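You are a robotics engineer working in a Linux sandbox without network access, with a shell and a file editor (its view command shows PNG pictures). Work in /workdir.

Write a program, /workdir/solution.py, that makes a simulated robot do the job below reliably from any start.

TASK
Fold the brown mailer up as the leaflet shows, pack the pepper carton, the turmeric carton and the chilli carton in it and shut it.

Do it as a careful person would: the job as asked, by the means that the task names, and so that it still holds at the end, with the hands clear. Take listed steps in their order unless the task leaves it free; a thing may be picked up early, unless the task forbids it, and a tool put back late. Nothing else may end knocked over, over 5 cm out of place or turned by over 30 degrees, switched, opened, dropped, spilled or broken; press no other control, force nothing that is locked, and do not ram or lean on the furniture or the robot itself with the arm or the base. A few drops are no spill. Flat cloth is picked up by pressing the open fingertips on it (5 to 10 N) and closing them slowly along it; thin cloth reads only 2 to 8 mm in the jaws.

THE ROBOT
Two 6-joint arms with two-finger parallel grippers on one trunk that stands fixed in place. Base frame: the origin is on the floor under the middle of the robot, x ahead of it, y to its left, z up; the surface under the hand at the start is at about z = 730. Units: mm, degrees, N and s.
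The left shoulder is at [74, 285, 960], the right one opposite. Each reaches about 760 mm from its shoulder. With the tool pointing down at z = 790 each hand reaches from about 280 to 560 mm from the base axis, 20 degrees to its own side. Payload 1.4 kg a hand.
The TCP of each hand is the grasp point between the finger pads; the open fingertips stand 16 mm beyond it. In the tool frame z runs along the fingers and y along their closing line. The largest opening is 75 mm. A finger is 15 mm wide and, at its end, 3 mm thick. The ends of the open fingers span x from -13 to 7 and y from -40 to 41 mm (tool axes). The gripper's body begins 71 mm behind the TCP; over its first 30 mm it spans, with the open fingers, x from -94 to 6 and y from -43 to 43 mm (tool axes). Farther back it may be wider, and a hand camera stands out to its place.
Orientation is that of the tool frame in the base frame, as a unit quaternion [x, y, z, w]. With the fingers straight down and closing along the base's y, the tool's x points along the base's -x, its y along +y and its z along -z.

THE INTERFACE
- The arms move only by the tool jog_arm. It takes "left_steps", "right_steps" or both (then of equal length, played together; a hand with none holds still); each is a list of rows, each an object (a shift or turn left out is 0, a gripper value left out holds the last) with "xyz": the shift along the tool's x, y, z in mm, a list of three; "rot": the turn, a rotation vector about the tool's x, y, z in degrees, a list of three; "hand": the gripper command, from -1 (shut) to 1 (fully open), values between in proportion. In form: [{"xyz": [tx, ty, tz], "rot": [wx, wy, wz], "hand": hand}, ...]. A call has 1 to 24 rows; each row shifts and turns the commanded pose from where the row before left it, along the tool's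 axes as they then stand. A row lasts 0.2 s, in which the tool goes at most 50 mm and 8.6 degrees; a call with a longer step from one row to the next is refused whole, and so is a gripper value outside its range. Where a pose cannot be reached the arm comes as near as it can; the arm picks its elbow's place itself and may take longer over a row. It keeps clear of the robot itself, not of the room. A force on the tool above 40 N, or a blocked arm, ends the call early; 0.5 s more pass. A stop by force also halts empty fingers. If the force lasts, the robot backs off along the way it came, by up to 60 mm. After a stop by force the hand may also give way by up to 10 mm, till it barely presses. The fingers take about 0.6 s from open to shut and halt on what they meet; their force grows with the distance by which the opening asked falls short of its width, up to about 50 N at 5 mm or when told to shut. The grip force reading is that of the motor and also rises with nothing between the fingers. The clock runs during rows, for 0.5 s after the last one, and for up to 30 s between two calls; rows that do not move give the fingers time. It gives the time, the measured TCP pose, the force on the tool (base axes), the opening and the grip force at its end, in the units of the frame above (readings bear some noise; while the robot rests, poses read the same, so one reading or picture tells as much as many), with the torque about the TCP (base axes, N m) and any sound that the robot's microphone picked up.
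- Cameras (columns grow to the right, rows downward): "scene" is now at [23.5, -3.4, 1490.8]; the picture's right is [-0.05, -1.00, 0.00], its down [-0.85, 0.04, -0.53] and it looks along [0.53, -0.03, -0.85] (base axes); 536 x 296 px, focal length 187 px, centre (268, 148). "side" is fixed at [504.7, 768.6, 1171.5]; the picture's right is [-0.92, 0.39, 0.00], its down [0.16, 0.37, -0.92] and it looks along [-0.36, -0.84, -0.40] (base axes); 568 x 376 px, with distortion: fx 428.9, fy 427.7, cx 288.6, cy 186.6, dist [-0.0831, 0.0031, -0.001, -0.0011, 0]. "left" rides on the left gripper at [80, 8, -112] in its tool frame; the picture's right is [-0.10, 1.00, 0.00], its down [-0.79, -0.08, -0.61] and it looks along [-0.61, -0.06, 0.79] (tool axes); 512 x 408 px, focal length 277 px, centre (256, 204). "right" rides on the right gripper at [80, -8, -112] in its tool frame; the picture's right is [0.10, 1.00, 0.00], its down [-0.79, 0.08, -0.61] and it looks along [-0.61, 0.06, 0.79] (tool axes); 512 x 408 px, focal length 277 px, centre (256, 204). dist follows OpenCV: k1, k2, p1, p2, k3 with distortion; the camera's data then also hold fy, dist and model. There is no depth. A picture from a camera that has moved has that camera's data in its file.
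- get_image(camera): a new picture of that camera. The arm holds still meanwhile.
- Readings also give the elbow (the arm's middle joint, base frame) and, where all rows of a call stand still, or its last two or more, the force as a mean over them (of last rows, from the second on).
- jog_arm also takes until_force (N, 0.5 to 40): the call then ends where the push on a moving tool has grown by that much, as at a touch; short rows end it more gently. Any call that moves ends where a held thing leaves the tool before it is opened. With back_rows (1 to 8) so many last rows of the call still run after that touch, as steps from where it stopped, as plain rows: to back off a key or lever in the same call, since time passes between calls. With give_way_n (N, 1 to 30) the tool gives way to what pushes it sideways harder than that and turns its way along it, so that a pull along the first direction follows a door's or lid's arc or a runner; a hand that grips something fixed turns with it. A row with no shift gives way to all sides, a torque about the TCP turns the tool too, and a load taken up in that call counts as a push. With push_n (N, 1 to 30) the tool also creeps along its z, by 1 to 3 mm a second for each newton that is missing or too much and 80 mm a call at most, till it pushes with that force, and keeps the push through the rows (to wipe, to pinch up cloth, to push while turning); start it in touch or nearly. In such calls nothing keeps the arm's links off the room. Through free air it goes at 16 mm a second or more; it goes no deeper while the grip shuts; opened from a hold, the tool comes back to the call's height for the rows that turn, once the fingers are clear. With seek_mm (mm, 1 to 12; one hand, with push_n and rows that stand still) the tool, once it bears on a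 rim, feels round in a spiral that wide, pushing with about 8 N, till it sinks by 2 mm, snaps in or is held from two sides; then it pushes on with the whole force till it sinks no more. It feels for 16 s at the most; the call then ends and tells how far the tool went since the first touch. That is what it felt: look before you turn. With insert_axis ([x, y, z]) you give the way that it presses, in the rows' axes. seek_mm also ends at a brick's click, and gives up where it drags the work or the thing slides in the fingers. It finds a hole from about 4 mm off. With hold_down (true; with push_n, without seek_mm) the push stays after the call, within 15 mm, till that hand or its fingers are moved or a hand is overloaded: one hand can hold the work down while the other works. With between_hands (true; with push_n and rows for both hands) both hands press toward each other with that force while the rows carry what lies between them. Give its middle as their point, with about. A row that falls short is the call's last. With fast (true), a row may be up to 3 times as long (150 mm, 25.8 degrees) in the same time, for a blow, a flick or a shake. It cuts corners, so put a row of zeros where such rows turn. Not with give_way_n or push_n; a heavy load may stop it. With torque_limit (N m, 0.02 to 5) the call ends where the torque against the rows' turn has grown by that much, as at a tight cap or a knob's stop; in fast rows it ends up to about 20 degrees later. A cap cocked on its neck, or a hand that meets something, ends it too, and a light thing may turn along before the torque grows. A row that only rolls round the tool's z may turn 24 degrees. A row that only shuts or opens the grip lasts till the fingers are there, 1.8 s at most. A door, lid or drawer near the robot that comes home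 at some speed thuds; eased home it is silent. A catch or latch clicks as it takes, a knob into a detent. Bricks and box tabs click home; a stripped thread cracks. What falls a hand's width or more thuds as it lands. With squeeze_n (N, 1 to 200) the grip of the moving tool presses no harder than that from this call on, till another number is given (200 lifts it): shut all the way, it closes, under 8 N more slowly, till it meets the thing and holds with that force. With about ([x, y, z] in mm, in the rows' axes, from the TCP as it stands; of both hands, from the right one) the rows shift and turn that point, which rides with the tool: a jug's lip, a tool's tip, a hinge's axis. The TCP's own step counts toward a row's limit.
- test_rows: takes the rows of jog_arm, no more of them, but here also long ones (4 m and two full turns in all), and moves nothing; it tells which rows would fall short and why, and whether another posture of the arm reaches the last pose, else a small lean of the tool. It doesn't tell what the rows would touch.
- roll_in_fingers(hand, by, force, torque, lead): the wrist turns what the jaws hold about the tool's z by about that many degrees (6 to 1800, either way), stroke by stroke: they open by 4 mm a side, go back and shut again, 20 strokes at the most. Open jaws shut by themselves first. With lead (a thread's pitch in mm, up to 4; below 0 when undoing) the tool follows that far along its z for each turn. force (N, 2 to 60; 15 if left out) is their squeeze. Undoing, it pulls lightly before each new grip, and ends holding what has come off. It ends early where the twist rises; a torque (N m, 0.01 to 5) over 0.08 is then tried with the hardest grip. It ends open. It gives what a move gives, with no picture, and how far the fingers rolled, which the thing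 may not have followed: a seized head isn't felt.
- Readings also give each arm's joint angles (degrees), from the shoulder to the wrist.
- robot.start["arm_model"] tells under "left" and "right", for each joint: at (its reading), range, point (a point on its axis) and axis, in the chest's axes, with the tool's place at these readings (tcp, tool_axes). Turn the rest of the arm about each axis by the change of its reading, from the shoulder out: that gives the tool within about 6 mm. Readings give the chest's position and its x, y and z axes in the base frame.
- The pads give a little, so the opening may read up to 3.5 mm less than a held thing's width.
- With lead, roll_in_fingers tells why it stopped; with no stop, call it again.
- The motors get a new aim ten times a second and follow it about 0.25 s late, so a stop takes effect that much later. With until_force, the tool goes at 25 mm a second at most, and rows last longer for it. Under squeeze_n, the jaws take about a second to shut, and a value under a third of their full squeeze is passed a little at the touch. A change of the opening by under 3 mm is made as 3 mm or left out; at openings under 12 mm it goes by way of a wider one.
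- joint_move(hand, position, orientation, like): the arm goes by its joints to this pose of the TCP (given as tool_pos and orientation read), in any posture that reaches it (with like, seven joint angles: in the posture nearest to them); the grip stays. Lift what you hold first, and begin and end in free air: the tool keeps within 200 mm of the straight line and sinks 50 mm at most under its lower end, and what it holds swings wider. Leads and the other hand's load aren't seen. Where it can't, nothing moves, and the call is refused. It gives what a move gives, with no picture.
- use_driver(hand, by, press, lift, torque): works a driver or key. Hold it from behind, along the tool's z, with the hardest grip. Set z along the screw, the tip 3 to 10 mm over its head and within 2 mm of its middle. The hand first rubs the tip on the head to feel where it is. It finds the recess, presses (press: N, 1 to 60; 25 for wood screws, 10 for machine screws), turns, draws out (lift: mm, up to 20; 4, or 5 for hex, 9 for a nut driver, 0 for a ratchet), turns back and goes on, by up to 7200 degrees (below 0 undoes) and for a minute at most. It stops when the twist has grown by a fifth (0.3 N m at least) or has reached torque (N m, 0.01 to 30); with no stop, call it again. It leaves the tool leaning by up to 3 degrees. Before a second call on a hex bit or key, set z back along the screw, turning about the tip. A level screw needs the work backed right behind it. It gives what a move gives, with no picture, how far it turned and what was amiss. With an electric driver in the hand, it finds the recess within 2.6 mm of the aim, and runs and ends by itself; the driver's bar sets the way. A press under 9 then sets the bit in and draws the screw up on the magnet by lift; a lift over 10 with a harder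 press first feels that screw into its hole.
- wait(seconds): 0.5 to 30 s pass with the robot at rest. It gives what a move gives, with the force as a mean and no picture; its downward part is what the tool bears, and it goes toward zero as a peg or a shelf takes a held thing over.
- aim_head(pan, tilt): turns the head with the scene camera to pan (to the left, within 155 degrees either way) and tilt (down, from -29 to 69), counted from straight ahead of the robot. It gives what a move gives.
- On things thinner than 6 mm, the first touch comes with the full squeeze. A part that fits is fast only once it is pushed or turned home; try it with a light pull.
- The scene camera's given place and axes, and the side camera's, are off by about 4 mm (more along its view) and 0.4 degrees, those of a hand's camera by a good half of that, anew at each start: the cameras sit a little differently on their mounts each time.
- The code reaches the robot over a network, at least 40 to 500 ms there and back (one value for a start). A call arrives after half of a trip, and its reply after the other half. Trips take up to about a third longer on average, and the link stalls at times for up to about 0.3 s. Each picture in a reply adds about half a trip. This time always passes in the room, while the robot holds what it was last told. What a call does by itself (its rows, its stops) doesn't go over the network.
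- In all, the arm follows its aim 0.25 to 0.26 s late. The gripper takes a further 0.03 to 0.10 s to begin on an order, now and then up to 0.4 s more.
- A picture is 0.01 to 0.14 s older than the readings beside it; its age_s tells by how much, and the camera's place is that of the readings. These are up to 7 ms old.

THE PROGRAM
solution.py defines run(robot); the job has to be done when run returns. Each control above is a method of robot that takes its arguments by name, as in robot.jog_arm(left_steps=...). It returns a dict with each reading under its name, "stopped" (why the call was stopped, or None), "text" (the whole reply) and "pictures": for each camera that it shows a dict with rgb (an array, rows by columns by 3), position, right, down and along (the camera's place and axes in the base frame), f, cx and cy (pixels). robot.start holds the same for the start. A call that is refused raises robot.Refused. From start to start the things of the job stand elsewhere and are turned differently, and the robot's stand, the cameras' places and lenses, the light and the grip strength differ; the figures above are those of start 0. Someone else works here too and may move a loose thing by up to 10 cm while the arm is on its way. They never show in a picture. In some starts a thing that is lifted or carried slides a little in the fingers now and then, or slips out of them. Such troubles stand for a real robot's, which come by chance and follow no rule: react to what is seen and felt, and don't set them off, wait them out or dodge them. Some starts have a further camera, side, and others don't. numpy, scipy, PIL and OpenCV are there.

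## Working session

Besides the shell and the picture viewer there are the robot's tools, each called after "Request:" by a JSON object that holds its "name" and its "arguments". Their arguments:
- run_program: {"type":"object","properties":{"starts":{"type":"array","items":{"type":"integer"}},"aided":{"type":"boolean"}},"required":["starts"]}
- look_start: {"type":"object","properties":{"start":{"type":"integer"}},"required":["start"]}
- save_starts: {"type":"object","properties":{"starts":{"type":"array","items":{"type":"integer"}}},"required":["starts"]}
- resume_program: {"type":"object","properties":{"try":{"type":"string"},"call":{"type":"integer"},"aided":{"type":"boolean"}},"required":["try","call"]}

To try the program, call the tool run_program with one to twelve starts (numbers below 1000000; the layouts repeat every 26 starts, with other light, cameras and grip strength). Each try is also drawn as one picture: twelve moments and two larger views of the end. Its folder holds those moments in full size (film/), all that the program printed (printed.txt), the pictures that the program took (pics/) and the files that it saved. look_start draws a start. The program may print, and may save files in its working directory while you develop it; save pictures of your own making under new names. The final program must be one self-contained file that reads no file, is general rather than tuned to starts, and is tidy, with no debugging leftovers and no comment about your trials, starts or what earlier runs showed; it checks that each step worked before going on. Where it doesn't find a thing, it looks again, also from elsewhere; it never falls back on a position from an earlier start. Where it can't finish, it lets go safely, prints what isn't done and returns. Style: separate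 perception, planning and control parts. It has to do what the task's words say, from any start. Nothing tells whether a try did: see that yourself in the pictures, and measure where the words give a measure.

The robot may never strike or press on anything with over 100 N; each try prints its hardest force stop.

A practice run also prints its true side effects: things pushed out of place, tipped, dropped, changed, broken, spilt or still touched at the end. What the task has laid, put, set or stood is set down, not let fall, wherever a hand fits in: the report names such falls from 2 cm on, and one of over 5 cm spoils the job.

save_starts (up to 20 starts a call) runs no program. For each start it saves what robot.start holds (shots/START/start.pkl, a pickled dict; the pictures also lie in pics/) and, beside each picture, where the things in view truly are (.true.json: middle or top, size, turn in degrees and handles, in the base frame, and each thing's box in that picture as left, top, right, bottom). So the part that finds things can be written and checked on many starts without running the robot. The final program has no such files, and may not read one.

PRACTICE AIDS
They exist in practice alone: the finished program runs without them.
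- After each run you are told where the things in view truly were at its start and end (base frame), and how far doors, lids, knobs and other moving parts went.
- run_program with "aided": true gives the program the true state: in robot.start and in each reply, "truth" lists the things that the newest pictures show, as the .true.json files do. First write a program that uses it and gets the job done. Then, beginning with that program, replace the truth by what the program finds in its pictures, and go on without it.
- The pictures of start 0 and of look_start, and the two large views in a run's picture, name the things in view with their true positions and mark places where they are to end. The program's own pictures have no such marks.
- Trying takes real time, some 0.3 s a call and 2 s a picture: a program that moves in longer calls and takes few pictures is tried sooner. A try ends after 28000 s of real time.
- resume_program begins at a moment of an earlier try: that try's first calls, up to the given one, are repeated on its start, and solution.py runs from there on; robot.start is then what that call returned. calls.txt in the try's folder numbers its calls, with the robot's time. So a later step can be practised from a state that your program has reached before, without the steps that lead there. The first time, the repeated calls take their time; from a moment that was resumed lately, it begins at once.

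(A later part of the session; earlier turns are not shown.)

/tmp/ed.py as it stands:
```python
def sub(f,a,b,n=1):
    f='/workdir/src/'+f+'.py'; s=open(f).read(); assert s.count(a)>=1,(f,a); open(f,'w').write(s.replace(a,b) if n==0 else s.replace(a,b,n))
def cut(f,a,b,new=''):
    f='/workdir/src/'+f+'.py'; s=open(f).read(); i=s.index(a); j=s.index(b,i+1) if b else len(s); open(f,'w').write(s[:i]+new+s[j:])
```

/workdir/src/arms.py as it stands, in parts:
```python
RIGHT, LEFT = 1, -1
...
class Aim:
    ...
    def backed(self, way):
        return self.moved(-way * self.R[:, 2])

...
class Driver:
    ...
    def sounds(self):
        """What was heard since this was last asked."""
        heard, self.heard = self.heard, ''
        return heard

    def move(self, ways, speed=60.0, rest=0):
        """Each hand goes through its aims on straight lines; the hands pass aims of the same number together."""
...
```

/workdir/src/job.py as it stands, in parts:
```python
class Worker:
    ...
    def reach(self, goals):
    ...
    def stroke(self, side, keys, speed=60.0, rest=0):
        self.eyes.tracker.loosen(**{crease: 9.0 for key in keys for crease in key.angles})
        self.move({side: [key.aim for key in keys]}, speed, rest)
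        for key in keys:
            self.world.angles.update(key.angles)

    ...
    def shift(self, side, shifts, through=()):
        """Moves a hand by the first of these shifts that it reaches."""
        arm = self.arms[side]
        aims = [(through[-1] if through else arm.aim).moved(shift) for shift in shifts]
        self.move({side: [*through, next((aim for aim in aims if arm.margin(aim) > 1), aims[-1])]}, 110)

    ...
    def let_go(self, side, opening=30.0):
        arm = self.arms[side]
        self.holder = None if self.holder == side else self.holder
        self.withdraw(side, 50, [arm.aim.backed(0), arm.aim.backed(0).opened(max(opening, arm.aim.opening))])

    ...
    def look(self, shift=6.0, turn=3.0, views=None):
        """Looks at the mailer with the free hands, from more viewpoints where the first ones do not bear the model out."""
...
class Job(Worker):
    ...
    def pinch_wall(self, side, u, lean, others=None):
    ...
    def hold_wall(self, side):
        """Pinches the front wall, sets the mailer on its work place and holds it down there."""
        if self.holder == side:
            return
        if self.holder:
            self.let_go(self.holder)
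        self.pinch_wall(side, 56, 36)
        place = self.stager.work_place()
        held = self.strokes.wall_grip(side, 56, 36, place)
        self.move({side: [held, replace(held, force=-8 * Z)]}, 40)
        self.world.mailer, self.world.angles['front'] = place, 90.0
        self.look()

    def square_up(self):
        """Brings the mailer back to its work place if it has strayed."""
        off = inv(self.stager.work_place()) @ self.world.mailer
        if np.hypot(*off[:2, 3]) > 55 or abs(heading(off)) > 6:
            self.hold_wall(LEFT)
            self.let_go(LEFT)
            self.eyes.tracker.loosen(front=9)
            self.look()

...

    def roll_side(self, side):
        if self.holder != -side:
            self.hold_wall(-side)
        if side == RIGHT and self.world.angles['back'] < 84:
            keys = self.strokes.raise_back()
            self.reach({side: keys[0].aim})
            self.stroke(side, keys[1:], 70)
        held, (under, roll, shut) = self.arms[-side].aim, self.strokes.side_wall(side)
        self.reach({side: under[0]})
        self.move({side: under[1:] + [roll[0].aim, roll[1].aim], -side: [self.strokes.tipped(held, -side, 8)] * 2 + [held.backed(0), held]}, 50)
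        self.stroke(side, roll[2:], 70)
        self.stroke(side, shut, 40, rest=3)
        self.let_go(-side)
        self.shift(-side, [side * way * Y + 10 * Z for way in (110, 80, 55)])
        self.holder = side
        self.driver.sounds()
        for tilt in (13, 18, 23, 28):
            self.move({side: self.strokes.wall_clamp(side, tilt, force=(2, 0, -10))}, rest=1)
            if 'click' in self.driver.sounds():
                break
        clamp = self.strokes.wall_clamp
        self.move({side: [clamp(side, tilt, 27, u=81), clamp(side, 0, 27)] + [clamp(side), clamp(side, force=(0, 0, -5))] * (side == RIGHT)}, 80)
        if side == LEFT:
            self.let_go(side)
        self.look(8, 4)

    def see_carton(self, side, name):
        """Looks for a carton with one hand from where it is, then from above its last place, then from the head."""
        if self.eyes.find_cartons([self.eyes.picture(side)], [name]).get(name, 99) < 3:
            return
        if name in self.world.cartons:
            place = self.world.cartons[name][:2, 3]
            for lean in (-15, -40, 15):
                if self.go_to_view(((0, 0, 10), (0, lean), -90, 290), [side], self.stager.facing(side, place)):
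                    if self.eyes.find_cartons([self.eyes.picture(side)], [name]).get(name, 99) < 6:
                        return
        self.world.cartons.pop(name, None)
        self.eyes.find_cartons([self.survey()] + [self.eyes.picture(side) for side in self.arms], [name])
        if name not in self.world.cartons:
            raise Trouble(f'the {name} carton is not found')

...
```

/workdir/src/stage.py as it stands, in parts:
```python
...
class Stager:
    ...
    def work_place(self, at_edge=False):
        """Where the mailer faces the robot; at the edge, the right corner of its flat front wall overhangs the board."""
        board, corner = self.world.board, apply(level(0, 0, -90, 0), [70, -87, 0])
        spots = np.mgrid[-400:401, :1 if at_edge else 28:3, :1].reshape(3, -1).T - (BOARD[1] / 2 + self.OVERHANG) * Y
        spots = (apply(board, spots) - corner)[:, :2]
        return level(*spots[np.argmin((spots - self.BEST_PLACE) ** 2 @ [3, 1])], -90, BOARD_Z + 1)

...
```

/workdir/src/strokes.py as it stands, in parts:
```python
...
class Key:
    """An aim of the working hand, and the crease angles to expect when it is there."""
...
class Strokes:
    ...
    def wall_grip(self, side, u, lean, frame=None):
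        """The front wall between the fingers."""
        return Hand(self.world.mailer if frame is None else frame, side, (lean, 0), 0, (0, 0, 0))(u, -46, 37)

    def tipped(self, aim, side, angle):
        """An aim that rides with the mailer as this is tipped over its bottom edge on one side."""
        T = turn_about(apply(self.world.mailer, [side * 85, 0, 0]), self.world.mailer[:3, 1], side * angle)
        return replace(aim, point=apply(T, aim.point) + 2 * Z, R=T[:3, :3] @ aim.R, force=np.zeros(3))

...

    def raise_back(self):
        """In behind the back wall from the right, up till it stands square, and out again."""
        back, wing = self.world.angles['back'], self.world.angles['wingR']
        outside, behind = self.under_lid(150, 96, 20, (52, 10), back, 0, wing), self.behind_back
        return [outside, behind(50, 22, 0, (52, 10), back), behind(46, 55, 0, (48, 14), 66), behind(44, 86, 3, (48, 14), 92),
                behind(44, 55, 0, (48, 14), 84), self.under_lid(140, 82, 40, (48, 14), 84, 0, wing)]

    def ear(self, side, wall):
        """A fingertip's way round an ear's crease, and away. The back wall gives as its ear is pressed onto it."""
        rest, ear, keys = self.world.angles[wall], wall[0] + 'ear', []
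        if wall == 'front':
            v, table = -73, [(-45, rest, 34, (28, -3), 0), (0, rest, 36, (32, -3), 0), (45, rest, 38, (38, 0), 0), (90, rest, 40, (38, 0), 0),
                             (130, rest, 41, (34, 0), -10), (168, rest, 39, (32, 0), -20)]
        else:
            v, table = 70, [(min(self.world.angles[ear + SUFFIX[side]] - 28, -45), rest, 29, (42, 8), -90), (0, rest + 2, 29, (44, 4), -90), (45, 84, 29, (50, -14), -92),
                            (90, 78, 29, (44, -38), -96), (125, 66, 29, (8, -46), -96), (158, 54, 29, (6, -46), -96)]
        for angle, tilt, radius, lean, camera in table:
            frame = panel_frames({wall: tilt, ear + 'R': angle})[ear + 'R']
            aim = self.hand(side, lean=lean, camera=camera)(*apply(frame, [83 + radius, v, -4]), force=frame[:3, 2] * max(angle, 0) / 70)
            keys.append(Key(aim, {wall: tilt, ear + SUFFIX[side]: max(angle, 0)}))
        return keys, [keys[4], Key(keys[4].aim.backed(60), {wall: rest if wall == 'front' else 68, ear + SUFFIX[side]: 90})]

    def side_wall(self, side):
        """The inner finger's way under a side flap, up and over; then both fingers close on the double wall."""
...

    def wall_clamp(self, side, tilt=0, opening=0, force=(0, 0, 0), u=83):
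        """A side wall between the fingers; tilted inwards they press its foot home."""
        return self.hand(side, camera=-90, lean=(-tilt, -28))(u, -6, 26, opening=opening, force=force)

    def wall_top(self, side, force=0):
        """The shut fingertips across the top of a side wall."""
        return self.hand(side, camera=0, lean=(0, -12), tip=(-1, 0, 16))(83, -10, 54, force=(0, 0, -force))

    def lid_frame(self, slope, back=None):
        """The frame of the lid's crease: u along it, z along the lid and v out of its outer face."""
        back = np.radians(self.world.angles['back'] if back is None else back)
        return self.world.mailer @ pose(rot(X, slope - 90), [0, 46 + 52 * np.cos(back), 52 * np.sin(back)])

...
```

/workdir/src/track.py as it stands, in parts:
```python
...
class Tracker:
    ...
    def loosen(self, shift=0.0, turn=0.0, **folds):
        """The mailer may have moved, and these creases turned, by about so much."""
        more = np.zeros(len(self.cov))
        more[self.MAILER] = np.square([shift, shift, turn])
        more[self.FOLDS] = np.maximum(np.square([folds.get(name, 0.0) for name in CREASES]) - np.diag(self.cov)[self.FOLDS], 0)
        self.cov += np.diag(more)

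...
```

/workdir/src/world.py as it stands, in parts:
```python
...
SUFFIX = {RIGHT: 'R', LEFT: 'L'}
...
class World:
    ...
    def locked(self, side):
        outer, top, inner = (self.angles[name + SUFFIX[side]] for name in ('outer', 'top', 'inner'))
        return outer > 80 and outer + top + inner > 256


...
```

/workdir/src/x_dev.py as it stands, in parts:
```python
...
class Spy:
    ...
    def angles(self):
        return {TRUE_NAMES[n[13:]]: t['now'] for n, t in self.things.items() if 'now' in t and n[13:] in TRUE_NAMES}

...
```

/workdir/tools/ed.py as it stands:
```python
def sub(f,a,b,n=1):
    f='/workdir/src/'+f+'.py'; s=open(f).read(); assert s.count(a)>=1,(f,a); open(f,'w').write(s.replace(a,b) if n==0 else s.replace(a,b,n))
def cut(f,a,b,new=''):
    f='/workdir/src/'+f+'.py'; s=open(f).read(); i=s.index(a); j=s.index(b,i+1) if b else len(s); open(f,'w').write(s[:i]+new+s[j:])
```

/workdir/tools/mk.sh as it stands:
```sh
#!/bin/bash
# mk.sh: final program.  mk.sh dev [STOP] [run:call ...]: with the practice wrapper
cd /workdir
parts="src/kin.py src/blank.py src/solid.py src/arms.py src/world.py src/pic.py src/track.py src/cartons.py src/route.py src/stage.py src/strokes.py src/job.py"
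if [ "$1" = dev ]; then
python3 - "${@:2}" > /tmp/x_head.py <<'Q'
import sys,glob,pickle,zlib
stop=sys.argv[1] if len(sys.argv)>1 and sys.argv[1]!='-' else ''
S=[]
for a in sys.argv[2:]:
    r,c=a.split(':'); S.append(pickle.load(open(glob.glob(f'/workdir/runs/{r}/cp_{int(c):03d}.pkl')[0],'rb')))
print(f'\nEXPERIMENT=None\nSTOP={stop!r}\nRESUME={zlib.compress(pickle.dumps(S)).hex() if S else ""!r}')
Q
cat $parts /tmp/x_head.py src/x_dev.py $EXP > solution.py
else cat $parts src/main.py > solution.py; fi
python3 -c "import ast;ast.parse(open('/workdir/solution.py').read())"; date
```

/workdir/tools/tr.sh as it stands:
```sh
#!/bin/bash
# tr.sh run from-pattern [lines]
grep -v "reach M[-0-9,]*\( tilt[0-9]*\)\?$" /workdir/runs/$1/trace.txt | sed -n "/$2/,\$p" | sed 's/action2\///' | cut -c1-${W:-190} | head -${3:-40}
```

```bash
cd /workdir && cat src/cartons.py src/route.py; W=220 tools/tr.sh 034_start1 "rolling the side" 60; ls runs/036_start1; cat runs/036_start1/trace.txt | cut -c1-200 | head -30
```

```text
class CartonFinder:
    """Finds the cartons on the board by their colour against the wood, and fits a box's outline to each."""
    COLOURS = {'pepper': (-0.35, -0.06), 'turmeric': (-0.02, 0.57), 'chilli': (0.65, 0.01)}
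    MIDDLE = BOARD_Z + CARTON[2] / 2

    def __init__(self, picture, world):
        self.picture, self.world = picture, world
        self.pixels = np.dstack(np.indices(picture.free.shape)[::-1]).astype(float)
        ground = picture.on_plane(self.pixels, BOARD_Z)
        way = np.linalg.norm(ground - picture.camera[:3, 3], axis=2)
        self.known = (picture.free > 0.5) & (world.board_margin(ground) > 3 + 0.008 * way)
        self.pixel_area = (way / picture.f) ** 2
        chroma = -np.diff(picture.logs, axis=2)
        self.chroma = chroma - (np.median(chroma[self.known], axis=0) if self.known.any() else 0)

    def blob(self, name):
        """The outline of the largest patch of a carton's colour, or None."""
        colour = np.array(self.COLOURS[name])
        along, across = (self.chroma @ axis / (colour @ colour) for axis in (colour, [-colour[1], colour[0]]))
        mask = np.uint8(self.known & (along > 0.55) & (np.abs(across) < 0.45 * along))
        size = 1 + 2 * int(5 / np.sqrt(np.median(self.pixel_area[mask > 0]))) if mask.any() else 1
        count, labels = cv2.connectedComponents(cv2.dilate(mask, np.ones((size, size))))
        areas = np.bincount(labels.ravel(), (mask * self.pixel_area).ravel(), count)
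        return cv2.convexHull(np.int32(self.pixels[(labels == areas.argmax()) & (mask > 0)])) if areas.max() > 350 else None

    def outline(self, x):
        corners, _ = self.picture.project(apply(level(*x, self.MIDDLE), CARTON_CORNERS))
        return cv2.convexHull(np.float32(corners))[:, 0]

    def cover(self, x, pixels):
        """How much of each pixel a carton at (x, y, yaw) covers."""
        hull = self.outline(x)
        normals = (np.roll(hull, -1, 0) - hull) @ [[0, 1], [-1, 0]]
        normals /= np.linalg.norm(normals, axis=1, keepdims=True)
        return np.clip((pixels @ normals.T - (hull * normals).sum(1)).min(1) + 0.5, 0, 1)

    def find(self, name):
        """By how many millimetres a carton's pose may be off, and that pose; or None."""
        picture, hull = self.picture, self.blob(name)
        if hull is None:
            return None
        patch = cv2.fillConvexPoly(np.zeros(self.known.shape, np.uint8), hull, 1) > 0
        centre = picture.on_plane(self.pixels[patch].mean(0), self.MIDDLE)
        points = picture.on_plane(self.pixels, self.MIDDLE + 6)
        near = np.linalg.norm(points - centre, axis=2) < 75
        stride = max(1, int(np.sqrt(near.sum() / 5000)))
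        near &= (self.pixels % stride == 0).all(2)
        frames = [self.world.mailer @ F for F in panel_frames(self.world.angles).values()]
        unseen = ~self.known[near] | covered(points[near], picture.camera[:3, 3], frames)
        votes, pixels = np.where(patch[near], 1.0, np.where(unseen, -0.03, -1.0)), self.pixels[near]
        score = lambda x: 100 * self.cover(x, pixels) @ votes / patch[near].sum()
        x, fit = max((climb(score, [*centre[:2], yaw], [6, 6, 12], 5) for yaw in (0, 60, 120)), key=lambda found: found[1])
        shown = patch.sum() / cv2.contourArea(self.outline(x))
        doubt = np.sqrt(self.pixel_area[patch].mean()) + 40 * max(0.0, 0.8 - shown) + 0.2 * max(0.0, 88 - fit)
        return (doubt, level(*x, self.MIDDLE)) if fit > 60 and shown > 0.2 else None


class Eyes:
    """Takes pictures and keeps the world up to date with them."""

    def __init__(self, robot, arms, world):
        self.robot, self.arms, self.world = robot, arms, world
        self.tracker = Tracker(arms, world)

    def picture(self, side=None):
        """A picture from a hand's camera, or from the head's."""
        arm = self.arms.get(side)
        name = arm.name if arm else 'scene'
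        picture = Picture(self.robot.get_image(camera=name)['pictures'][name], arm)
        picture.hide(PLATFORM)
        for other in self.arms.values():
            picture.hide(other.solids(other.joints(), other.width))
        return picture

    def find_blank(self, scene):
        """Looks all over the head's picture for the board and the flat blank."""
        view = TopView(scene, BOARD_Z)
        if self.world.board is None:
            self.world.board, _ = view.find_board()
        self.world.mailer = view.find_blank(self.world)[0] @ pose(p=Z)
        self.tracker.loosen(6, 2)
        return self.tracker.update([scene])

    def find_mailer(self, scene):
        """Looks in the head's picture for the mailer as it was last folded."""
        self.world.mailer = level(*next(self.tracker.hunt([scene])), BOARD_Z + 1)
        return True

    def find_cartons(self, pictures, names=CartonFinder.COLOURS):
        """Notes the cartons that these pictures show, and tells by how much each may be off."""
        finders, doubts = [CartonFinder(picture, self.world) for picture in pictures], {}
        for name in names:
            if found := [sight for finder in finders if (sight := finder.find(name))]:
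                doubts[name], self.world.cartons[name] = min(found, key=lambda sight: sight[0])
        return doubts


class Router:
    """Finds ways through free air, past the things on the board and the other arm."""
    ROOM = 14.0

    def __init__(self, arms, world):
        self.arms, self.world = arms, world

    def clearance(self, solids, things, other):
        """How far an arm is from the board and the things on it, and from the rest of the robot."""
        points, radii = solids.beads()
        room = min((self.world.headroom(points) - radii).min(), solids.distances(things).min(initial=99))
        return np.array([room, min((part.distances(points) - radii).min() for part in (PLATFORM, other)) - 6])

    def steps(self, arm, stations):
        """Joint angles and openings along straight lines in joint space, a row apart."""
        path = []
        for (q0, w0), (q1, w1) in zip(stations, stations[1:]):
            poses = [arm.kin.fk(q0 + (q1 - q0) * t) for t in np.linspace(0, 1, 5)]
            D = [inv(a) @ b for a, b in zip(poses, poses[1:])]
            rows = max(max(np.linalg.norm(d[:3, 3]) / 36, np.linalg.norm(rotvec(d[:3, :3])) / 8.0) for d in D) * 4
            rows = max(1, int(np.ceil(max(rows, np.abs(q1 - q0).max() / 12, abs(w1 - w0) / 25))))
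            path += [(q0 + (q1 - q0) * t, w0 + (w1 - w0) * t) for t in np.arange(1, rows + 1) / rows]
        return path

    def candidates(self, arm, goal):
        start = arm.aim.moved(np.zeros(3))
        for height in (0, 45, 80, 125, 175, 235):
            for aside in (0, 70, 150):
                vias = []
                for aim in (start, goal):
                    lift = max(0.0, BOARD_Z + height - aim.point[2])
                    vias.append([aim.moved(lift * Z), aim.moved(lift * Z - arm.side * aside * Y)][:2 if aside else 1])
                stations = [(arm.solve(a), a.opening) for a in [start] + vias[0] + vias[1][::-1] + [goal]]
                stations = stations[:1] + [s for s in stations[1:-1] if arm.kin.margin(s[0]) > 1] + stations[-1:]
                stations = [s for k, s in enumerate(stations) if k == 0 or np.abs(s[0] - stations[k - 1][0]).max() > 0.01 or s[1] != stations[k - 1][1]]
                yield self.steps(arm, stations) or stations

    def way(self, side, goal, other_aim):
        """The shortest free path of one arm to an aim, and how far its clearance falls short."""
        arm, mate = self.arms[side], self.arms[-side]
        if arm.margin(goal) < 0:
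            raise NoWay(f'the {arm.name} hand does not reach {goal.point.round()}')
        things, other = self.world.obstacles(), mate.solids(mate.solve(other_aim), other_aim.opening)
        gap = lambda q, w: self.clearance(arm.solids(q, w), things, other)
        first = (arm.solve(arm.aim.moved(np.zeros(3))), arm.aim.opening)
        last = (arm.solve(goal), goal.opening)
        ends = [(first[0], gap(*first)), (last[0], np.maximum(gap(*last), [-99, 8]))]
        needed = lambda q: np.minimum(self.ROOM, np.minimum(*[g - 1 + 0.5 * np.abs(q - end).max() for end, g in ends]))
        best = None
        for path in sorted(self.candidates(arm, goal), key=len):
            short = 0.0
            for (q0, w0), (q1, w1) in zip([first] + path, path):
                short = max([short] + [max(needed(q) - gap(q, max(w0, w1))) for q in ((q0 + q1) / 2, q1)])
                if best and short >= best[1]:
                    break
            if best is None or short < best[1]:
                best = (path, short)
            if short <= 0:
                break
        return best

    def together(self, paths):
        """Whether both arms keep apart when they run their paths at once."""
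        at = lambda s, k: self.arms[s].solids(*paths[s][min(k, len(paths[s]) - 1)])
        gaps = []
        for k in range(max(map(len, paths.values()))):
            points, radii = at(LEFT, k).beads()
            gaps.append((at(RIGHT, k).distances(points) - radii).min())
        return min(gaps) > min(30.0, gaps[0] - 1, gaps[-1] - 1)

    def plan(self, goals):
        """A list of moves, each with the paths of one arm or both."""
        if len(goals) == 1:
            (side, goal), = goals.items()
            options = [{side: self.way(side, goal, self.arms[-side].aim)}]
        else:
            options = []
            for s in goals:
                options.append({s: self.way(s, goals[s], self.arms[-s].aim), -s: self.way(-s, goals[-s], goals[s])})
                if max(short for _, short in options[-1].values()) <= 0:
                    break
        worst = lambda option: max(short for _, short in option.values())
        option = min(options, key=worst)
        if worst(option) > self.ROOM - 4:
            raise NoWay(f'no free way ({worst(option):.0f} mm short)')
        paths = {s: path for s, (path, _) in option.items()}
        return [paths] if len(paths) == 2 and self.together(paths) else [{s: p} for s, p in paths.items()]
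#109 252s == rolling the side walls in
#111 264s roll_side M383,-1,-90 back=90 |r [138  82  42] F[-0 -6  2] w0
#113 270s roll_side M384,-2,-90 outerR=26 topR=10 innerR=9 |r [166  -7  44] F[ 2  2 -1] w0 |l [ 58 -46  37] F[ 1 -0  5] w1
#114 274s roll_side M384,-2,-90 outerR=90 topR=63 innerR=48 bearR=90 wingR=63 |r [78 -6 38] F[ 2 -2  2] w50
#115 277s roll_side M384,-1,-90 topR=70 innerR=110 |r [60 -5 27] F[ 3 -1  0] w6
#116 279s withdraw/shift M384,-1,-90 fearR=90 |l [ 89 -46  76] F[-1  2 -2] w30
#117 281s roll_side M383,0,-90 |l [142 -46  88] F[-1  2 -1] w30
#118 282s roll_side M385,12,-91 topR=80 innerR=101 |r [76 -7 25] F[ 6 -2 15] w9
#119 284s roll_side M387,14,-92 topR=83 back=70 innerR=98 |r [75 -7 24] F[ 4 -2 16] w11
#120 285s roll_side M386,15,-92 topR=85 innerR=96 |r [76 -7 24] F[ 5 -2 17] w14
#121 286s roll_side M388,16,-93 |r [75 -8 24] F[ 4 -2 17] w15
#122 288s roll_side M388,16,-93 |r [77 -6 24] F[-1 -2 14] w17
#122 288s TROUBLE right hand out of reach, approached as far as the arm can
#123 290s withdraw/shift M388,15,-93 front=82 topR=79 innerR=100 |r [ 83 -11  20] F[ 0 -1  1] w45
#124 291s withdraw/shift M388,15,-93 |r [ 84 -12  19] F[ 1 -1  0] w45
#125 292s withdraw/shift M388,15,-93 |r [ 84 -12  19] F[ 2 -1  1] w45
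calls.txt
film
film.png
log.pkl
pics
printed.txt
solution.py
trace.txt
#110 257s EXPERIMENT/reach M383,-1,-90 front=90 fearR=91 bearL=90 fearL=85 back=67 bearR=86 wingR=39
#111 262s run/EXPERIMENT M383,-1,-90 back=90 |r [138  81  42] F[-1 -5  1] w0
#112 264s EXPERIMENT/reach M383,-1,-90
#113 268s run/EXPERIMENT M384,-2,-90 outerR=26 topR=10 innerR=10 |r [166  -7  43] F[ 2  2 -2] w0 |l [ 58 -46  37] F[ 2 -0  7] w1
#114 271s run/EXPERIMENT M384,-2,-90 outerR=90 topR=60 innerR=50 bearR=90 wingR=64 |r [77 -6 39] F[-1  1  2] w50
#115 275s run/EXPERIMENT M384,-2,-90 topR=71 innerR=109 |r [60 -5 27] F[ 2 -2 -0] w6
#119 279s run/EXPERIMENT M384,-2,-90 fearR=89 outerR=86 topR=52 innerR=84 bearR=88 |r [75 -4 28] F[ 2 -2  1] w40
#121 282s run/EXPERIMENT M384,-2,-90 outerR=90 topR=66 innerR=114 bearR=90 |r [86 -5 27] F[-1  2 -0] w5
#123 286s withdraw/shift M384,-1,-90 |l [ 88 -46  76] F[-1  2 -1] w30
#124 288s EXPERIMENT/shift M384,0,-90 back=70 |l [198 -47  85] F[ 0 -1 -2] w30
#125 289s run/EXPERIMENT M387,10,-91 topR=68 innerR=112 |r [77 -6 25] F[ 3 -1 10] w6
#127 292s run/EXPERIMENT M380,-4,-89 front=81 outerR=86 topR=49 innerR=87 bearR=88 |r [77 -7 26] F[-2  1 -1] w40
#129 295s withdraw/shift M367,7,-93 front=75 fearR=86 outerR=52 topR=38 innerR=68 bearR=86 |r [ 75 -34  78] F[-3  3 -2] w40
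#130 298s go_to_view/reach M367,7,-93
#132 298s look0 rl 0.77 5.1s dM[ 2.  -1.2 -0.4] front=75:+14 fearL=85:+6 outerR=52:+1 topR=38:-19~6 back?=70:+0 lid?=-0:-0 innerR=68:+20~6 wingR=63:-1
```

```bash
cd /workdir/tools && python3 - <<'Q'
from ed import *
cut('strokes','    def raise_back(self):','    def ear(self')
cut('strokes','    def wall_top(self','    def lid_frame')
sub('strokes','''    def wall_clamp(self''','''    def over_wall(self, side):
        """The inner finger's way onto a side wall that has sprung half open."""
        hand = self.hand(side, camera=-90, lean=(34, -28), opening=50, tip=(0, 26, 16))
        return [Key(hand(u, -6, z)) for u, z in ((98, 80), (92, 58), (55, 56))]

    def wall_clamp(self''')
cut('job','    def roll_side(self, side):','    def see_carton','''    def roll_side(self, side):
        self.hold_wall(-side)
        strokes = self.strokes
        held, (under, roll, shut) = self.arms[-side].aim, strokes.side_wall(side)
        if self.world.angles['outer' + SUFFIX[side]] > 25:
            over = strokes.over_wall(side)
            self.reach({side: over[0].aim})
            self.stroke(side, over[1:] + roll[-1:])
        else:
            self.reach({side: under[0]})
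            tipping = [strokes.tipped(held, -side, 8)] * 2 + [held.backed(0), held]
            self.move({side: under[1:] + [roll[0].aim, roll[1].aim], -side: tipping}, 50)
            self.stroke(side, roll[2:], 70)
        self.stroke(side, shut, 40, rest=3)
        self.let_go(-side)
        self.shift(-side, [side * way * Y + 10 * Z for way in (110, 80, 55)])
        self.latch_wall(side)
        self.look(10, 5)

    def latch_wall(self, side):
        """Tilts the clamped wall inwards till its tab clicks into the base, and lets go."""
        clamp, self.holder = self.strokes.wall_clamp, side
        self.driver.sounds()
        for tilt in (13, 18, 23):
            self.move({side: clamp(side, tilt, force=(2, 0, -10))}, rest=1)
            if 'click' in self.driver.sounds():
                break
        self.move({side: [clamp(side, tilt, 27, u=81), clamp(side, 0, 27)]}, 80)
        self.let_go(side)

''')
sub('job','''        self.holder = None if self.holder == side else self.holder
''','''        if self.holder == side:
            self.holder = None
            self.eyes.tracker.loosen(front=6)
''')
sub('job','''            self.let_go(LEFT)
            self.eyes.tracker.loosen(front=9)
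''','''            self.let_go(LEFT)
''')
sub('job','''        self.pinch_wall(side, 56, 36)
        place = self.stager.work_place()
        held = self.strokes.wall_grip(side, 56, 36, place)
''','''        u, place = 49 if self.world.locked(side) else 56, self.stager.work_place()
        self.pinch_wall(side, u, 36)
        held = self.strokes.wall_grip(side, u, 36, place)
''')
Q
cd /workdir && tools/mk.sh dev && START=1,6,10 python3 tools/mock.py 2>&1 | cut -c1-170 | head -70
```

```text
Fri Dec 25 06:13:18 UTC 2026
######## start 1
 423s go_to_view/reach    !!lm=1j6
ALL DONE 467.2999999999882
cpu 22
######## start 6
 344s take_carton/reach    !!rm=4j3
 349s work/pack         !!rm=4j3
 410s take_lid/reach    !!lm=3j4
ALL DONE 481.4999999999876
cpu 27
######## start 10
 131s lift_lid/press    !!lfloor=-2
 145s go_to_view/reach    !!rm=2j4
 173s go_to_view/reach    !!rm=2j4
ALL DONE 486.2999999999873
cpu 32
```

Request:
{"name": "run_program", "arguments": {"starts": [1,7,6,10], "aided": true}}

```text
start 1: the program ran to its end; ended at 133 s after 73 calls; force stops 0; side effects: none; picture: runs/037_start1/film.png
truly, at the start (base frame, mm): brown mailer middle [401.0, 5.0, 741.0], turned -45.0 degrees; pepper carton middle [256.0, 248.0, 748.0], turned -132.0 degrees; brown mailer inside top [404.0, 8.0, 742.0], turned -45.0 degrees; turmeric carton middle [552.0, -187.0, 748.0], turned -11.0 degrees; chilli carton middle [677.0, -146.0, 748.0], turned -64.0 degrees; brown mailer front wall middle [350.0, -46.0, 741.0], turned to 0.0 degrees (shut 90.0, open 0.0); brown mailer right front ear middle [424.0, -117.0, 741.0], turned to -0.0 degrees (shut 90.0, open 0.0); brown mailer left inner wall middle [282.0, 124.0, 741.0], turned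 to -0.0 degrees (shut 90.0, open 0.0); brown mailer left wall top middle [302.0, 104.0, 741.0], turned to -0.0 degrees (shut 90.0, open 0.0); brown mailer left outer wall middle [322.0, 84.0, 741.0], turned to 0.0 degrees (shut 90.0, open 0.0); brown mailer left back ear middle [378.0, 128.0, 741.0], turned to 0.0 degrees (shut 90.0, open 0.0); brown mailer left front ear middle [278.0, 28.0, 741.0], turned to -0.0 degrees (shut 90.0, open 0.0); brown mailer left lid wing middle [434.0, 175.0, 741.0], turned to 0.0 degrees (shut 90.0, open 0.0); brown mailer right outer wall middle [480.0, -74.0, 741.0], turned to 0.0 degrees (shut 90.0, open 0.0); brown mailer right wall top middle [500.0, -94.0, 741.0], turned to -0.0 degrees (shut 90.0, open 0.0); brown mailer back wall middle [452.0, 56.0, 741.0], turned to -0.0 degrees (shut 90.0, open 0.0)
truly, at the end (base frame, mm): brown mailer middle [388.0, 3.0, 741.0], turned -84.0 degrees; pepper carton middle [256.0, 248.0, 748.0], turned -132.0 degrees; brown mailer inside top [392.0, 4.0, 742.0], turned -84.0 degrees; turmeric carton middle [580.0, -261.0, 748.0], turned -15.0 degrees; chilli carton middle [677.0, -146.0, 748.0], turned -64.0 degrees; brown mailer left outer wall middle [376.0, 115.0, 741.0], turned to -0.0 degrees (shut 90.0, open 0.0); brown mailer left wall top middle [373.0, 143.0, 741.0], turned to 0.9 degrees (shut 90.0, open 0.0); brown mailer right front ear middle [329.0, -107.0, 741.0], turned to 0.1 degrees (shut 90.0, open 0.0); brown mailer right outer wall middle [400.0, -108.0, 741.0], turned to 0.0 degrees (shut 90.0, open 0.0); brown mailer left front ear middle [307.0, 98.0, 741.0], turned to 0.1 degrees (shut 90.0, open 0.0); brown mailer right wall top middle [403.0, -136.0, 741.0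], turned to 0.0 degrees (shut 90.0, open 0.0); brown mailer left inner wall middle [370.0, 170.0, 742.0], turned to 0.3 degrees (shut 90.0, open 0.0); brown mailer right inner wall middle [406.0, -164.0, 741.0], turned to 0.0 degrees (shut 90.0, open 0.0); brown mailer left back ear middle [447.0, 113.0, 741.0], turned to 0.1 degrees (shut 90.0, open 0.0); brown mailer right back ear middle [469.0, -92.0, 741.0], turned to 0.1 degrees (shut 90.0, open 0.0); brown mailer front wall middle [317.0, -4.0, 741.0], turned to 0.2 degrees (shut 90.0, open 0.0)
truly, parts that move: brown mailer front wall turns from 90 (shut) to 0 (open) degrees: 0 at the start, 0 to 0.2 on the way, 0.2 at the end; brown mailer right front ear turns from 90 (shut) to 0 (open) degrees: -0 at the start, -0 to 0.1 on the way, 0.1 at the end; brown mailer left inner wall turns from 90 (shut) to 0 (open) degrees: -0 at the start, -0 to 0.4 on the way, 0.3 at the end; brown mailer left wall top turns from 90 (shut) to 0 (open) degrees: -0 at the start, -0.4 to 0.9 on the way, 0.9 at the end; brown mailer left outer wall turns from 90 (shut) to 0 (open) degrees: 0 at the start, -0.1 to 0.1 on the way, -0 at the end; brown mailer left back ear turns from 90 (shut) to 0 (open) degrees: 0 at the start, 0 to 0.1 on the way, 0.1 at the end; brown mailer left front ear turns from 90 (shut) to 0 (open) degrees: -0 at the start, -0 to 0.1 on the way, 0.1 at the end; brown mailer left lid wing turns from 90 (shut) to 0 (open) degrees: 0 at the start, 0 to 0.2 on the way, 0.1 at the end
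#0 0s looking for the blank
#11 17s folding the front wall up
CRASH ensure:1707 < ensure:2150 < lay_blank:1742 < fold_front:1763 < action2:2144 < ensure:1702 Failure('laying the blank straight')

start 7: the program ran to its end; ended at 292 s after 126 calls; force stops 0; side effects: none; picture: runs/037_start7/film.png
truly, at the start (base frame, mm): brown mailer middle [401.0, -66.0, 741.0], turned -45.0 degrees; pepper carton middle [216.0, 96.0, 748.0], turned 106.0 degrees; brown mailer inside top [404.0, -63.0, 742.0], turned -45.0 degrees; turmeric carton middle [538.0, -317.0, 748.0], turned 134.0 degrees; chilli carton middle [593.0, -133.0, 748.0], turned 124.0 degrees; brown mailer left wall top middle [302.0, 34.0, 741.0], turned to -0.0 degrees (shut 90.0, open 0.0); brown mailer left inner wall middle [282.0, 53.0, 741.0], turned to -0.0 degrees (shut 90.0, open 0.0); brown mailer left outer wall middle [322.0, 13.0, 741.0], turned to 0.0 degrees (shut 90.0, open 0.0); brown mailer left front ear middle [278.0, -42.0, 741.0], turned to -0.0 degrees (shut 90.0, open 0.0); brown mailer left back ear middle [378.0, 57.0, 741.0], turned to 0.0 degrees (shut 90.0, open 0.0); brown mailer right front ear middle [424.0, -188.0, 741.0], turned to -0.0 degrees (shut 90.0, open 0.0); brown mailer front wall middle [350.0, -116.0, 741.0], turned to 0.0 degrees (shut 90.0, open 0.0); brown mailer left lid wing middle [434.0, 104.0, 741.0], turned to 0.0 degrees (shut 90.0, open 0.0); brown mailer back wall middle [452.0, -15.0, 741.0], turned to -0.0 degrees (shut 90.0, open 0.0); sample parcel work board middle [449.0, -18.0, 735.0], turned -45.0 degrees; brown mailer right outer wall middle [480.0, -145.0, 741.0], turned to 0.0 degrees (shut 90.0, open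 0.0)
truly, at the end (base frame, mm): brown mailer middle [362.0, 108.0, 741.0], turned -127.0 degrees; pepper carton middle [320.0, 311.0, 748.0], turned 150.0 degrees; brown mailer inside top [366.0, 105.0, 742.0], turned -127.0 degrees; turmeric carton middle [538.0, -317.0, 748.0], turned 134.0 degrees; chilli carton middle [635.0, -188.0, 748.0], turned 118.0 degrees; brown mailer right lid wing middle [356.0, -6.0, 837.0], turned to 22.5 degrees (shut 90.0, open 0.0); brown mailer back wall middle [406.0, 76.0, 766.0], turned to 72.4 degrees (shut 90.0, open 0.0); brown mailer front wall middle [313.0, 145.0, 761.0], turned to 52.1 degrees (shut 90.0, open 0.0); brown mailer lid middle [418.0, 66.0, 835.0], turned to 7.4 degrees (shut 90.0, open 0.0); brown mailer right back ear middle [348.0, -9.0, 762.0], turned to -16.0 degrees (shut 90.0, open 0.0); brown mailer right outer wall middle [296.0, 18.0, 741.0], turned to -0.0 degrees (shut 90.0, open 0.0); brown mailer right front ear middle [251.0, 62.0, 759.0], turned to -5.7 degrees (shut 90.0, open 0.0); brown mailer right wall top middle [279.0, -5.0, 741.0], turned to 0.0 degrees (shut 90.0, open 0.0); brown mailer left back ear middle [440.0, 154.0, 770.0], turned to 89.4 degrees (shut 90.0, open 0.0); brown mailer left front ear middle [376.0, 202.0, 772.0], turned to 89.6 degrees (shut 90.0, open 0.0); brown mailer tuck flap middle [428.0, 59.0, 901.0], turned to 0.1 degrees (shut 90.0, open 0.0)
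truly, parts that move: brown mailer left wall top turns from 90 (shut) to 0 (open) degrees: -0 at the start, -1 to 1.5 on the way, -0.1 at the end; brown mailer left inner wall turns from 90 (shut) to 0 (open) degrees: -0 at the start, -0 to 1.1 on the way, 0.2 at the end; brown mailer left outer wall turns from 90 (shut) to 0 (open) degrees: 0 at the start, -0.2 to 7.1 on the way, 0 at the end; brown mailer left front ear turns from 90 (shut) to 0 (open) degrees: -0 at the start, -7.8 to 172 on the way, 89.6 at the end; brown mailer left back ear turns from 90 (shut) to 0 (open) degrees: 0 at the start, -49.6 to 172 on the way, 89.4 at the end; brown mailer right front ear turns from 90 (shut) to 0 (open) degrees: -0 at the start, -18.3 to -0 on the way, -5.7 at the end; brown mailer front wall turns from 90 (shut) to 0 (open) degrees: 0 at the start, 0 to 147.4 on the way, 52.1 at the end; brown mailer left lid wing turns from 90 (shut) to 0 (open) degrees: 0 at the start, -6.2 to 4.6 on the way, 4.6 at the end
#0 0s looking for the blank
#11 18s folding the front wall up
#60 107s lifting the lid
#74 142s folding the back wall up
#84 173s folding the ears in
#101 218s folding the ears in
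#119 264s folding the ears in
While folding the ears in: right hand out of reach, approached as far as the arm can.
While looking again: right hand out of reach, approached as far as the arm can.
While looking again: right hand out of reach, approached as far as the arm can.
While looking again: right hand out of reach, approached as far as the arm can.
CRASH recover:1673 < ensure:1705 < ensure:2150 < work:1721 < run:2169 Failure('finding the mailer again')

start 6: the program ran to its end; ended at 135 s after 78 calls; force stops 0; side effects: none; picture: runs/037_start6/film.png
truly, at the start (base frame, mm): brown mailer middle [472.0, 5.0, 741.0], turned -45.0 degrees; pepper carton middle [269.0, 75.0, 748.0], turned -117.0 degrees; brown mailer inside top [474.0, 8.0, 742.0], turned -45.0 degrees; turmeric carton middle [670.0, -270.0, 748.0], turned 139.0 degrees; chilli carton middle [755.0, -199.0, 748.0], turned -151.0 degrees; brown mailer left front ear middle [349.0, 28.0, 741.0], turned to -0.0 degrees (shut 90.0, open 0.0); brown mailer left wall top middle [372.0, 104.0, 741.0], turned to -0.0 degrees (shut 90.0, open 0.0); brown mailer left inner wall middle [353.0, 124.0, 741.0], turned to -0.0 degrees (shut 90.0, open 0.0); brown mailer left outer wall middle [392.0, 84.0, 741.0], turned to 0.0 degrees (shut 90.0, open 0.0); brown mailer left back ear middle [448.0, 127.0, 741.0], turned to 0.0 degrees (shut 90.0, open 0.0); brown mailer front wall middle [421.0, -46.0, 741.0], turned to 0.0 degrees (shut 90.0, open 0.0); brown mailer right front ear middle [495.0, -118.0, 741.0], turned to -0.0 degrees (shut 90.0, open 0.0); brown mailer back wall middle [523.0, 56.0, 741.0], turned to -0.0 degrees (shut 90.0, open 0.0); sample parcel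 work board middle [520.0, 53.0, 735.0], turned -45.0 degrees; brown mailer left lid wing middle [505.0, 175.0, 741.0], turned to 0.0 degrees (shut 90.0, open 0.0); brown mailer right outer wall middle [551.0, -74.0, 741.0], turned to 0.0 degrees (shut 90.0, open 0.0)
truly, at the end (base frame, mm): brown mailer middle [410.0, 51.0, 741.0], turned -86.0 degrees; pepper carton middle [248.0, 136.0, 748.0], turned -111.0 degrees; brown mailer inside top [414.0, 51.0, 742.0], turned -86.0 degrees; turmeric carton middle [670.0, -270.0, 748.0], turned 138.0 degrees; chilli carton middle [755.0, -199.0, 748.0], turned -151.0 degrees; brown mailer left outer wall middle [402.0, 163.0, 741.0], turned to -0.0 degrees (shut 90.0, open 0.0); brown mailer left wall top middle [400.0, 191.0, 741.0], turned to 0.3 degrees (shut 90.0, open 0.0); brown mailer right front ear middle [347.0, -57.0, 741.0], turned to 0.1 degrees (shut 90.0, open 0.0); brown mailer right outer wall middle [418.0, -61.0, 741.0], turned to 0.1 degrees (shut 90.0, open 0.0); brown mailer left front ear middle [332.0, 149.0, 741.0], turned to 0.1 degrees (shut 90.0, open 0.0); brown mailer right wall top middle [420.0, -89.0, 741.0], turned to -0.0 degrees (shut 90.0, open 0.0); brown mailer left inner wall middle [398.0, 218.0, 741.0], turned to -0.0 degrees (shut 90.0, open 0.0); brown mailer right inner wall middle [422.0, -117.0, 741.0], turned to -0.0 degrees (shut 90.0, open 0.0); brown mailer left back ear middle [472.0, 159.0, 741.0], turned to 0.0 degrees (shut 90.0, open 0.0); brown mailer right back ear middle [487.0, -47.0, 741.0], turned to 0.1 degrees (shut 90.0, open 0.0); brown mailer front wall middle [338.0, 46.0, 741.0], turned to 0.1 degrees (shut 90.0, open 0.0)
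truly, parts that move: brown mailer left front ear turns from 90 (shut) to 0 (open) degrees: -0 at the start, -0 to 0.1 on the way, 0.1 at the end; brown mailer left wall top turns from 90 (shut) to 0 (open) degrees: -0 at the start, -0 to 0.6 on the way, 0.3 at the end; brown mailer left inner wall turns from 90 (shut) to 0 (open) degrees: -0 at the start, -0 to -0 on the way, -0 at the end; brown mailer left outer wall turns from 90 (shut) to 0 (open) degrees: 0 at the start, -0.1 to 0 on the way, -0 at the end; brown mailer left back ear turns from 90 (shut) to 0 (open) degrees: 0 at the start, 0 to 0 on the way, 0 at the end; brown mailer front wall turns from 90 (shut) to 0 (open) degrees: 0 at the start, 0 to 0.1 on the way, 0.1 at the end; brown mailer right front ear turns from 90 (shut) to 0 (open) degrees: -0 at the start, -0 to 0.1 on the way, 0.1 at the end; brown mailer back wall turns from 90 (shut) to 0 (open) degrees: -0 at the start, -0 to -0 on the way, 0 at the end
#0 0s looking for the blank
#11 16s folding the front wall up
CRASH ensure:1707 < ensure:2150 < lay_blank:1742 < fold_front:1763 < action2:2144 < ensure:1702 Failure('laying the blank straight')

start 10: the program ran to its end; ended at 356 s after 153 calls; force stops 0; side effects: none; picture: runs/037_start10/film.png
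truly, at the start (base frame, mm): brown mailer middle [400.0, 29.0, 741.0], turned -171.0 degrees; pepper carton middle [184.0, 120.0, 748.0], turned -130.0 degrees; brown mailer inside top [400.0, 25.0, 742.0], turned -171.0 degrees; turmeric carton middle [544.0, -255.0, 748.0], turned 122.0 degrees; chilli carton middle [629.0, -329.0, 748.0], turned 107.0 degrees; brown mailer right front ear middle [287.0, 83.0, 741.0], turned to -0.0 degrees (shut 90.0, open 0.0); brown mailer front wall middle [389.0, 100.0, 741.0], turned to 0.0 degrees (shut 90.0, open 0.0); brown mailer right outer wall middle [289.0, 12.0, 741.0], turned to 0.0 degrees (shut 90.0, open 0.0); brown mailer right wall top middle [261.0, 8.0, 741.0], turned to -0.0 degrees (shut 90.0, open 0.0); brown mailer right inner wall middle [234.0, 4.0, 741.0], turned to -0.0 degrees (shut 90.0, open 0.0); brown mailer right back ear middle [308.0, -56.0, 741.0], turned to 0.0 degrees (shut 90.0, open 0.0); brown mailer back wall middle [410.0, -42.0, 741.0], turned to -0.0 degrees (shut 90.0, open 0.0); sample parcel work board middle [449.0, -18.0, 735.0], turned -45.0 degrees; brown mailer left front ear middle [491.0, 114.0, 741.0], turned to -0.0 degrees (shut 90.0, open 0.0); brown mailer left outer wall middle [510.0, 46.0, 741.0], turned to 0.0 degrees (shut 90.0, open 0.0); brown mailer right lid wing middle [326.0, -128.0, 741.0], turned to 0.0 degrees (shut 90.0, open 0.0)
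truly, at the end (base frame, mm): brown mailer middle [379.0, 1.0, 741.0], turned -97.0 degrees; pepper carton middle [184.0, 120.0, 748.0], turned -130.0 degrees; brown mailer inside top [383.0, 0.0, 742.0], turned -97.0 degrees; turmeric carton middle [614.0, -262.0, 748.0], turned 120.0 degrees; chilli carton middle [629.0, -329.0, 748.0], turned 107.0 degrees; brown mailer right lid wing middle [423.0, -100.0, 838.0], turned to 25.9 degrees (shut 90.0, open 0.0); brown mailer tuck flap middle [450.0, -8.0, 903.0], turned to 0.1 degrees (shut 90.0, open 0.0); brown mailer left front ear middle [353.0, 93.0, 771.0], turned to 77.0 degrees (shut 90.0, open 0.0); brown mailer right front ear middle [311.0, -94.0, 763.0], turned to -3.7 degrees (shut 90.0, open 0.0); brown mailer left lid wing middle [455.0, 89.0, 837.0], turned to -0.8 degrees (shut 90.0, open 0.0); brown mailer lid middle [442.0, -7.0, 836.0], turned to 7.7 degrees (shut 90.0, open 0.0); brown mailer front wall middle [324.0, 8.0, 765.0], turned to 68.3 degrees (shut 90.0, open 0.0); brown mailer left back ear middle [422.0, 80.0, 769.0], turned to 88.3 degrees (shut 90.0, open 0.0); brown mailer right outer wall middle [366.0, -110.0, 741.0], turned to 0.1 degrees (shut 90.0, open 0.0); brown mailer right back ear middle [423.0, -108.0, 763.0], turned to -15.3 degrees (shut 90.0, open 0.0); brown mailer right wall top middle [362.0, -138.0, 741.0], turned to -0.1 degrees (shut 90.0, open 0.0)
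truly, parts that move: brown mailer right front ear turns from 90 (shut) to 0 (open) degrees: -0 at the start, -14.3 to 0.1 on the way, -3.7 at the end; brown mailer front wall turns from 90 (shut) to 0 (open) degrees: 0 at the start, 0 to 145.8 on the way, 68.3 at the end; brown mailer right outer wall turns from 90 (shut) to 0 (open) degrees: 0 at the start, -0.1 to 1.4 on the way, 0.1 at the end; brown mailer right wall top turns from 90 (shut) to 0 (open) degrees: -0 at the start, -0.2 to -0 on the way, -0.1 at the end; brown mailer right inner wall turns from 90 (shut) to 0 (open) degrees: -0 at the start, -0.1 to -0 on the way, -0.1 at the end; brown mailer right back ear turns from 90 (shut) to 0 (open) degrees: 0 at the start, -46.7 to 0.2 on the way, -15.3 at the end; brown mailer back wall turns from 90 (shut) to 0 (open) degrees: -0 at the start, -0 to 157.9 on the way, 75.9 at the end; brown mailer left front ear turns from 90 (shut) to 0 (open) degrees: -0 at the start, -5.3 to 172 on the way, 77 at the end
#0 0s looking for the blank
#11 16s folding the front wall up
#70 122s lifting the lid
#83 155s folding the back wall up
#93 184s folding the ears in
#110 227s folding the ears in
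#128 270s folding the ears in
While folding the ears in: right hand out of reach, approached as far as the arm can.
#140 323s folding the ears in
While folding the ears in: left hand out of reach, approached as far as the arm can.
CRASH ensure:1707 < ensure:2150 < work:1721 < run:2169 Failure('folding the ears in')
```

```bash
cd /workdir; W=170 tools/tr.sh 037_start1 "laying" 45; echo; W=170 tools/tr.sh 037_start6 "laying" 30
```

```text
#25 45s == laying the blank straight
#27 54s drag M386,2,-68 |r [ 19 -68  -2] F[4 4 9] w0 |l [69 85 -0] F[ 6 -3  7] w0
#28 55s drag M388,2,-69 |r [ 15 -76  24] F[-0  3 -2] w0 |l [57 89 25] F[-4  1 -2] w0
#31 57s look7 rl 0.81 0.4s dM[ 2.4 -2.7 -0.2]
#31 57s == laying the blank straight
#33 66s drag M388,4,-77 |r [ 52 -26  -2] F[2 5 9] w0 |l [152  62  -0] F[ 4 -6  8] w0
#34 67s drag M387,4,-78 |r [ 50 -37  23] F[-0 -1 -0] w0 |l [140  76  25] F[-2  3 -1] w0
#37 69s look8 rl 0.83 0.3s dM[ 2.8 -2.6 -0.4]
#37 69s == laying the blank straight
#39 76s drag M387,4,-80 |r [ 84 -19  -2] F[1 5 7] w0 |l [137  19  -0] F[ 2 -6  9] w0
#40 78s drag M387,4,-81 |r [ 83 -31  24] F[-2  4 -0] w0 |l [129  33  25] F[-1  0 -0] w0
#43 80s look9 rl 0.83 0.4s dM[ 2.  -2.  -0.2]
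#43 80s == laying the blank straight
#45 87s drag M387,4,-82 |r [ 85 -13  -2] F[1 6 7] w0 |l [138  10  -0] F[ 2 -6  9] w0
#46 88s drag M387,4,-82 |r [ 86 -25  24] F[-0 -2 -2] w0 |l [130  25  25] F[-1  2 -2] w0
#49 90s look10 rl 0.83 0.4s dM[ 2.4 -2.3 -0.1]
#49 90s == laying the blank straight
#51 98s drag M387,4,-82 |r [ 87 -11  -2] F[1 6 8] w0 |l [138  11   0] F[ 1 -5 10] w0
#52 99s drag M387,4,-83 |r [ 87 -21  23] F[ 1 -0 -2] w0 |l [132  22  24] F[ 0 -2  0] w0
#55 101s look11 rl 0.84 0.4s dM[ 2.4 -2.3  0.5]
#55 101s == laying the blank straight
#57 108s drag M387,4,-83 |r [ 87 -11  -3] F[ 1  6 10] w0 |l [138  10  -0] F[ 2 -6 10] w0
#58 110s drag M387,3,-83 |r [ 86 -20  23] F[-0 -0 -2] w0 |l [131  20  25] F[-1  2 -2] w0
#61 111s look12 rl 0.83 0.4s dM[ 1.7 -2.2  0.1]
#61 111s == laying the blank straight
#63 119s drag M387,3,-83 |r [ 87 -10  -2] F[ 2  6 11] w0 |l [137   9  -0] F[ 2 -5 10] w0
#64 120s drag M387,3,-83 |r [ 86 -20  22] F[-0 -0 -1] w0 |l [131  19  25] F[-2  3 -1] w0
#67 122s look13 rl 0.84 0.4s dM[ 2.1 -2.2 -0.4]
#67 122s == laying the blank straight
#69 129s drag M387,3,-84 |r [ 85 -10  -2] F[1 6 9] w0 |l [138   8  -0] F[ 1 -5 10] w0
#70 130s drag M388,3,-84 |r [ 86 -17  24] F[-0  1 -2] w0 |l [132  18  25] F[-2  3 -0] w0
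#73 132s look14 rl 0.83 0.4s dM[ 1.8 -2.6  0.2]

#29 49s == laying the blank straight
#32 62s drag M423,35,-71 |r [-62 -70  -2] F[ 5  4 10] w0 |l [133  86  -1] F[ 2 -5  7] w0
#33 64s drag M423,38,-72 |r [-60 -75  22] F[-0 -1 -2] w0 |l [126  93  25] F[-3  2 -2] w0
#36 66s look8 rl 0.80 0.4s dM[-6.3 -4.8 -0.2]
#36 66s == laying the blank straight
#38 73s drag M417,47,-80 |r [ 60 -41  -3] F[ 2  6 10] w0 |l [144  39  -1] F[ 1 -5  7] w0
#39 74s drag M417,48,-80 |r [ 57 -51  23] F[ 0 -2 -1] w0 |l [139  50  25] F[-1  3 -2] w0
#42 76s look9 rl 0.82 0.4s dM[-5.4 -4.  -0.4]
#42 76s == laying the blank straight
#44 83s drag M414,50,-83 |r [ 79 -24  -2] F[1 6 8] w0 |l [141  15  -1] F[ 0 -5  6] w0
#45 84s drag M414,51,-83 |r [ 77 -34  24] F[ 1 -2 -1] w0 |l [137  23  25] F[-1  3 -2] w0
#48 86s look10 rl 0.83 0.4s dM[-5.6 -4.3 -0.3]
#48 86s == laying the blank straight
#50 92s drag M413,51,-84 |r [ 83 -13  -2] F[1 6 8] w0 |l [139   8  -2] F[ 1 -5  7] w0
#51 93s drag M413,51,-84 |r [ 83 -25  23] F[-0 -1 -1] w0 |l [135  14  26] F[-1  3 -1] w0
#54 95s look11 rl 0.82 0.4s dM[-5.3 -4.6 -0. ]
#54 95s == laying the blank straight
#56 102s drag M412,51,-84 |r [ 84 -13  -2] F[1 6 8] w0 |l [139   6  -2] F[ 1 -5  7] w0
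#57 103s drag M412,51,-85 |r [ 84 -23  24] F[ 1 -0 -2] w0 |l [136  13  26] F[-1  3 -2] w0
#60 105s look12 rl 0.83 0.4s dM[-5.1 -4.2  0.3]
#60 105s == laying the blank straight
#62 112s drag M412,51,-85 |r [ 85 -11  -3] F[1 6 9] w0 |l [140   6  -2] F[ 0 -5  7] w0
#63 113s drag M411,51,-85 |r [ 84 -20  24] F[-1 -1 -1] w0 |l [136  12  25] F[-1  3 -1] w0
#66 115s look13 rl 0.82 0.3s dM[-4.7 -3.8 -0.1]
#66 115s == laying the blank straight
#68 121s drag M411,51,-85 |r [ 84 -11  -2] F[1 6 8] w0 |l [140   5  -2] F[ 1 -4  6] w0
#69 122s drag M411,51,-86 |r [ 84 -19  23] F[ 1 -2 -1] w0 |l [136  11  26] F[-1  4 -1] w0
#72 124s look14 rl 0.83 0.4s dM[-5.7 -4.7  0.5]
#72 124s == laying the blank straight
#74 131s drag M411,51,-86 |r [ 85 -11  -2] F[0 6 9] w0 |l [139   6  -2] F[ 0 -4  7] w0
```

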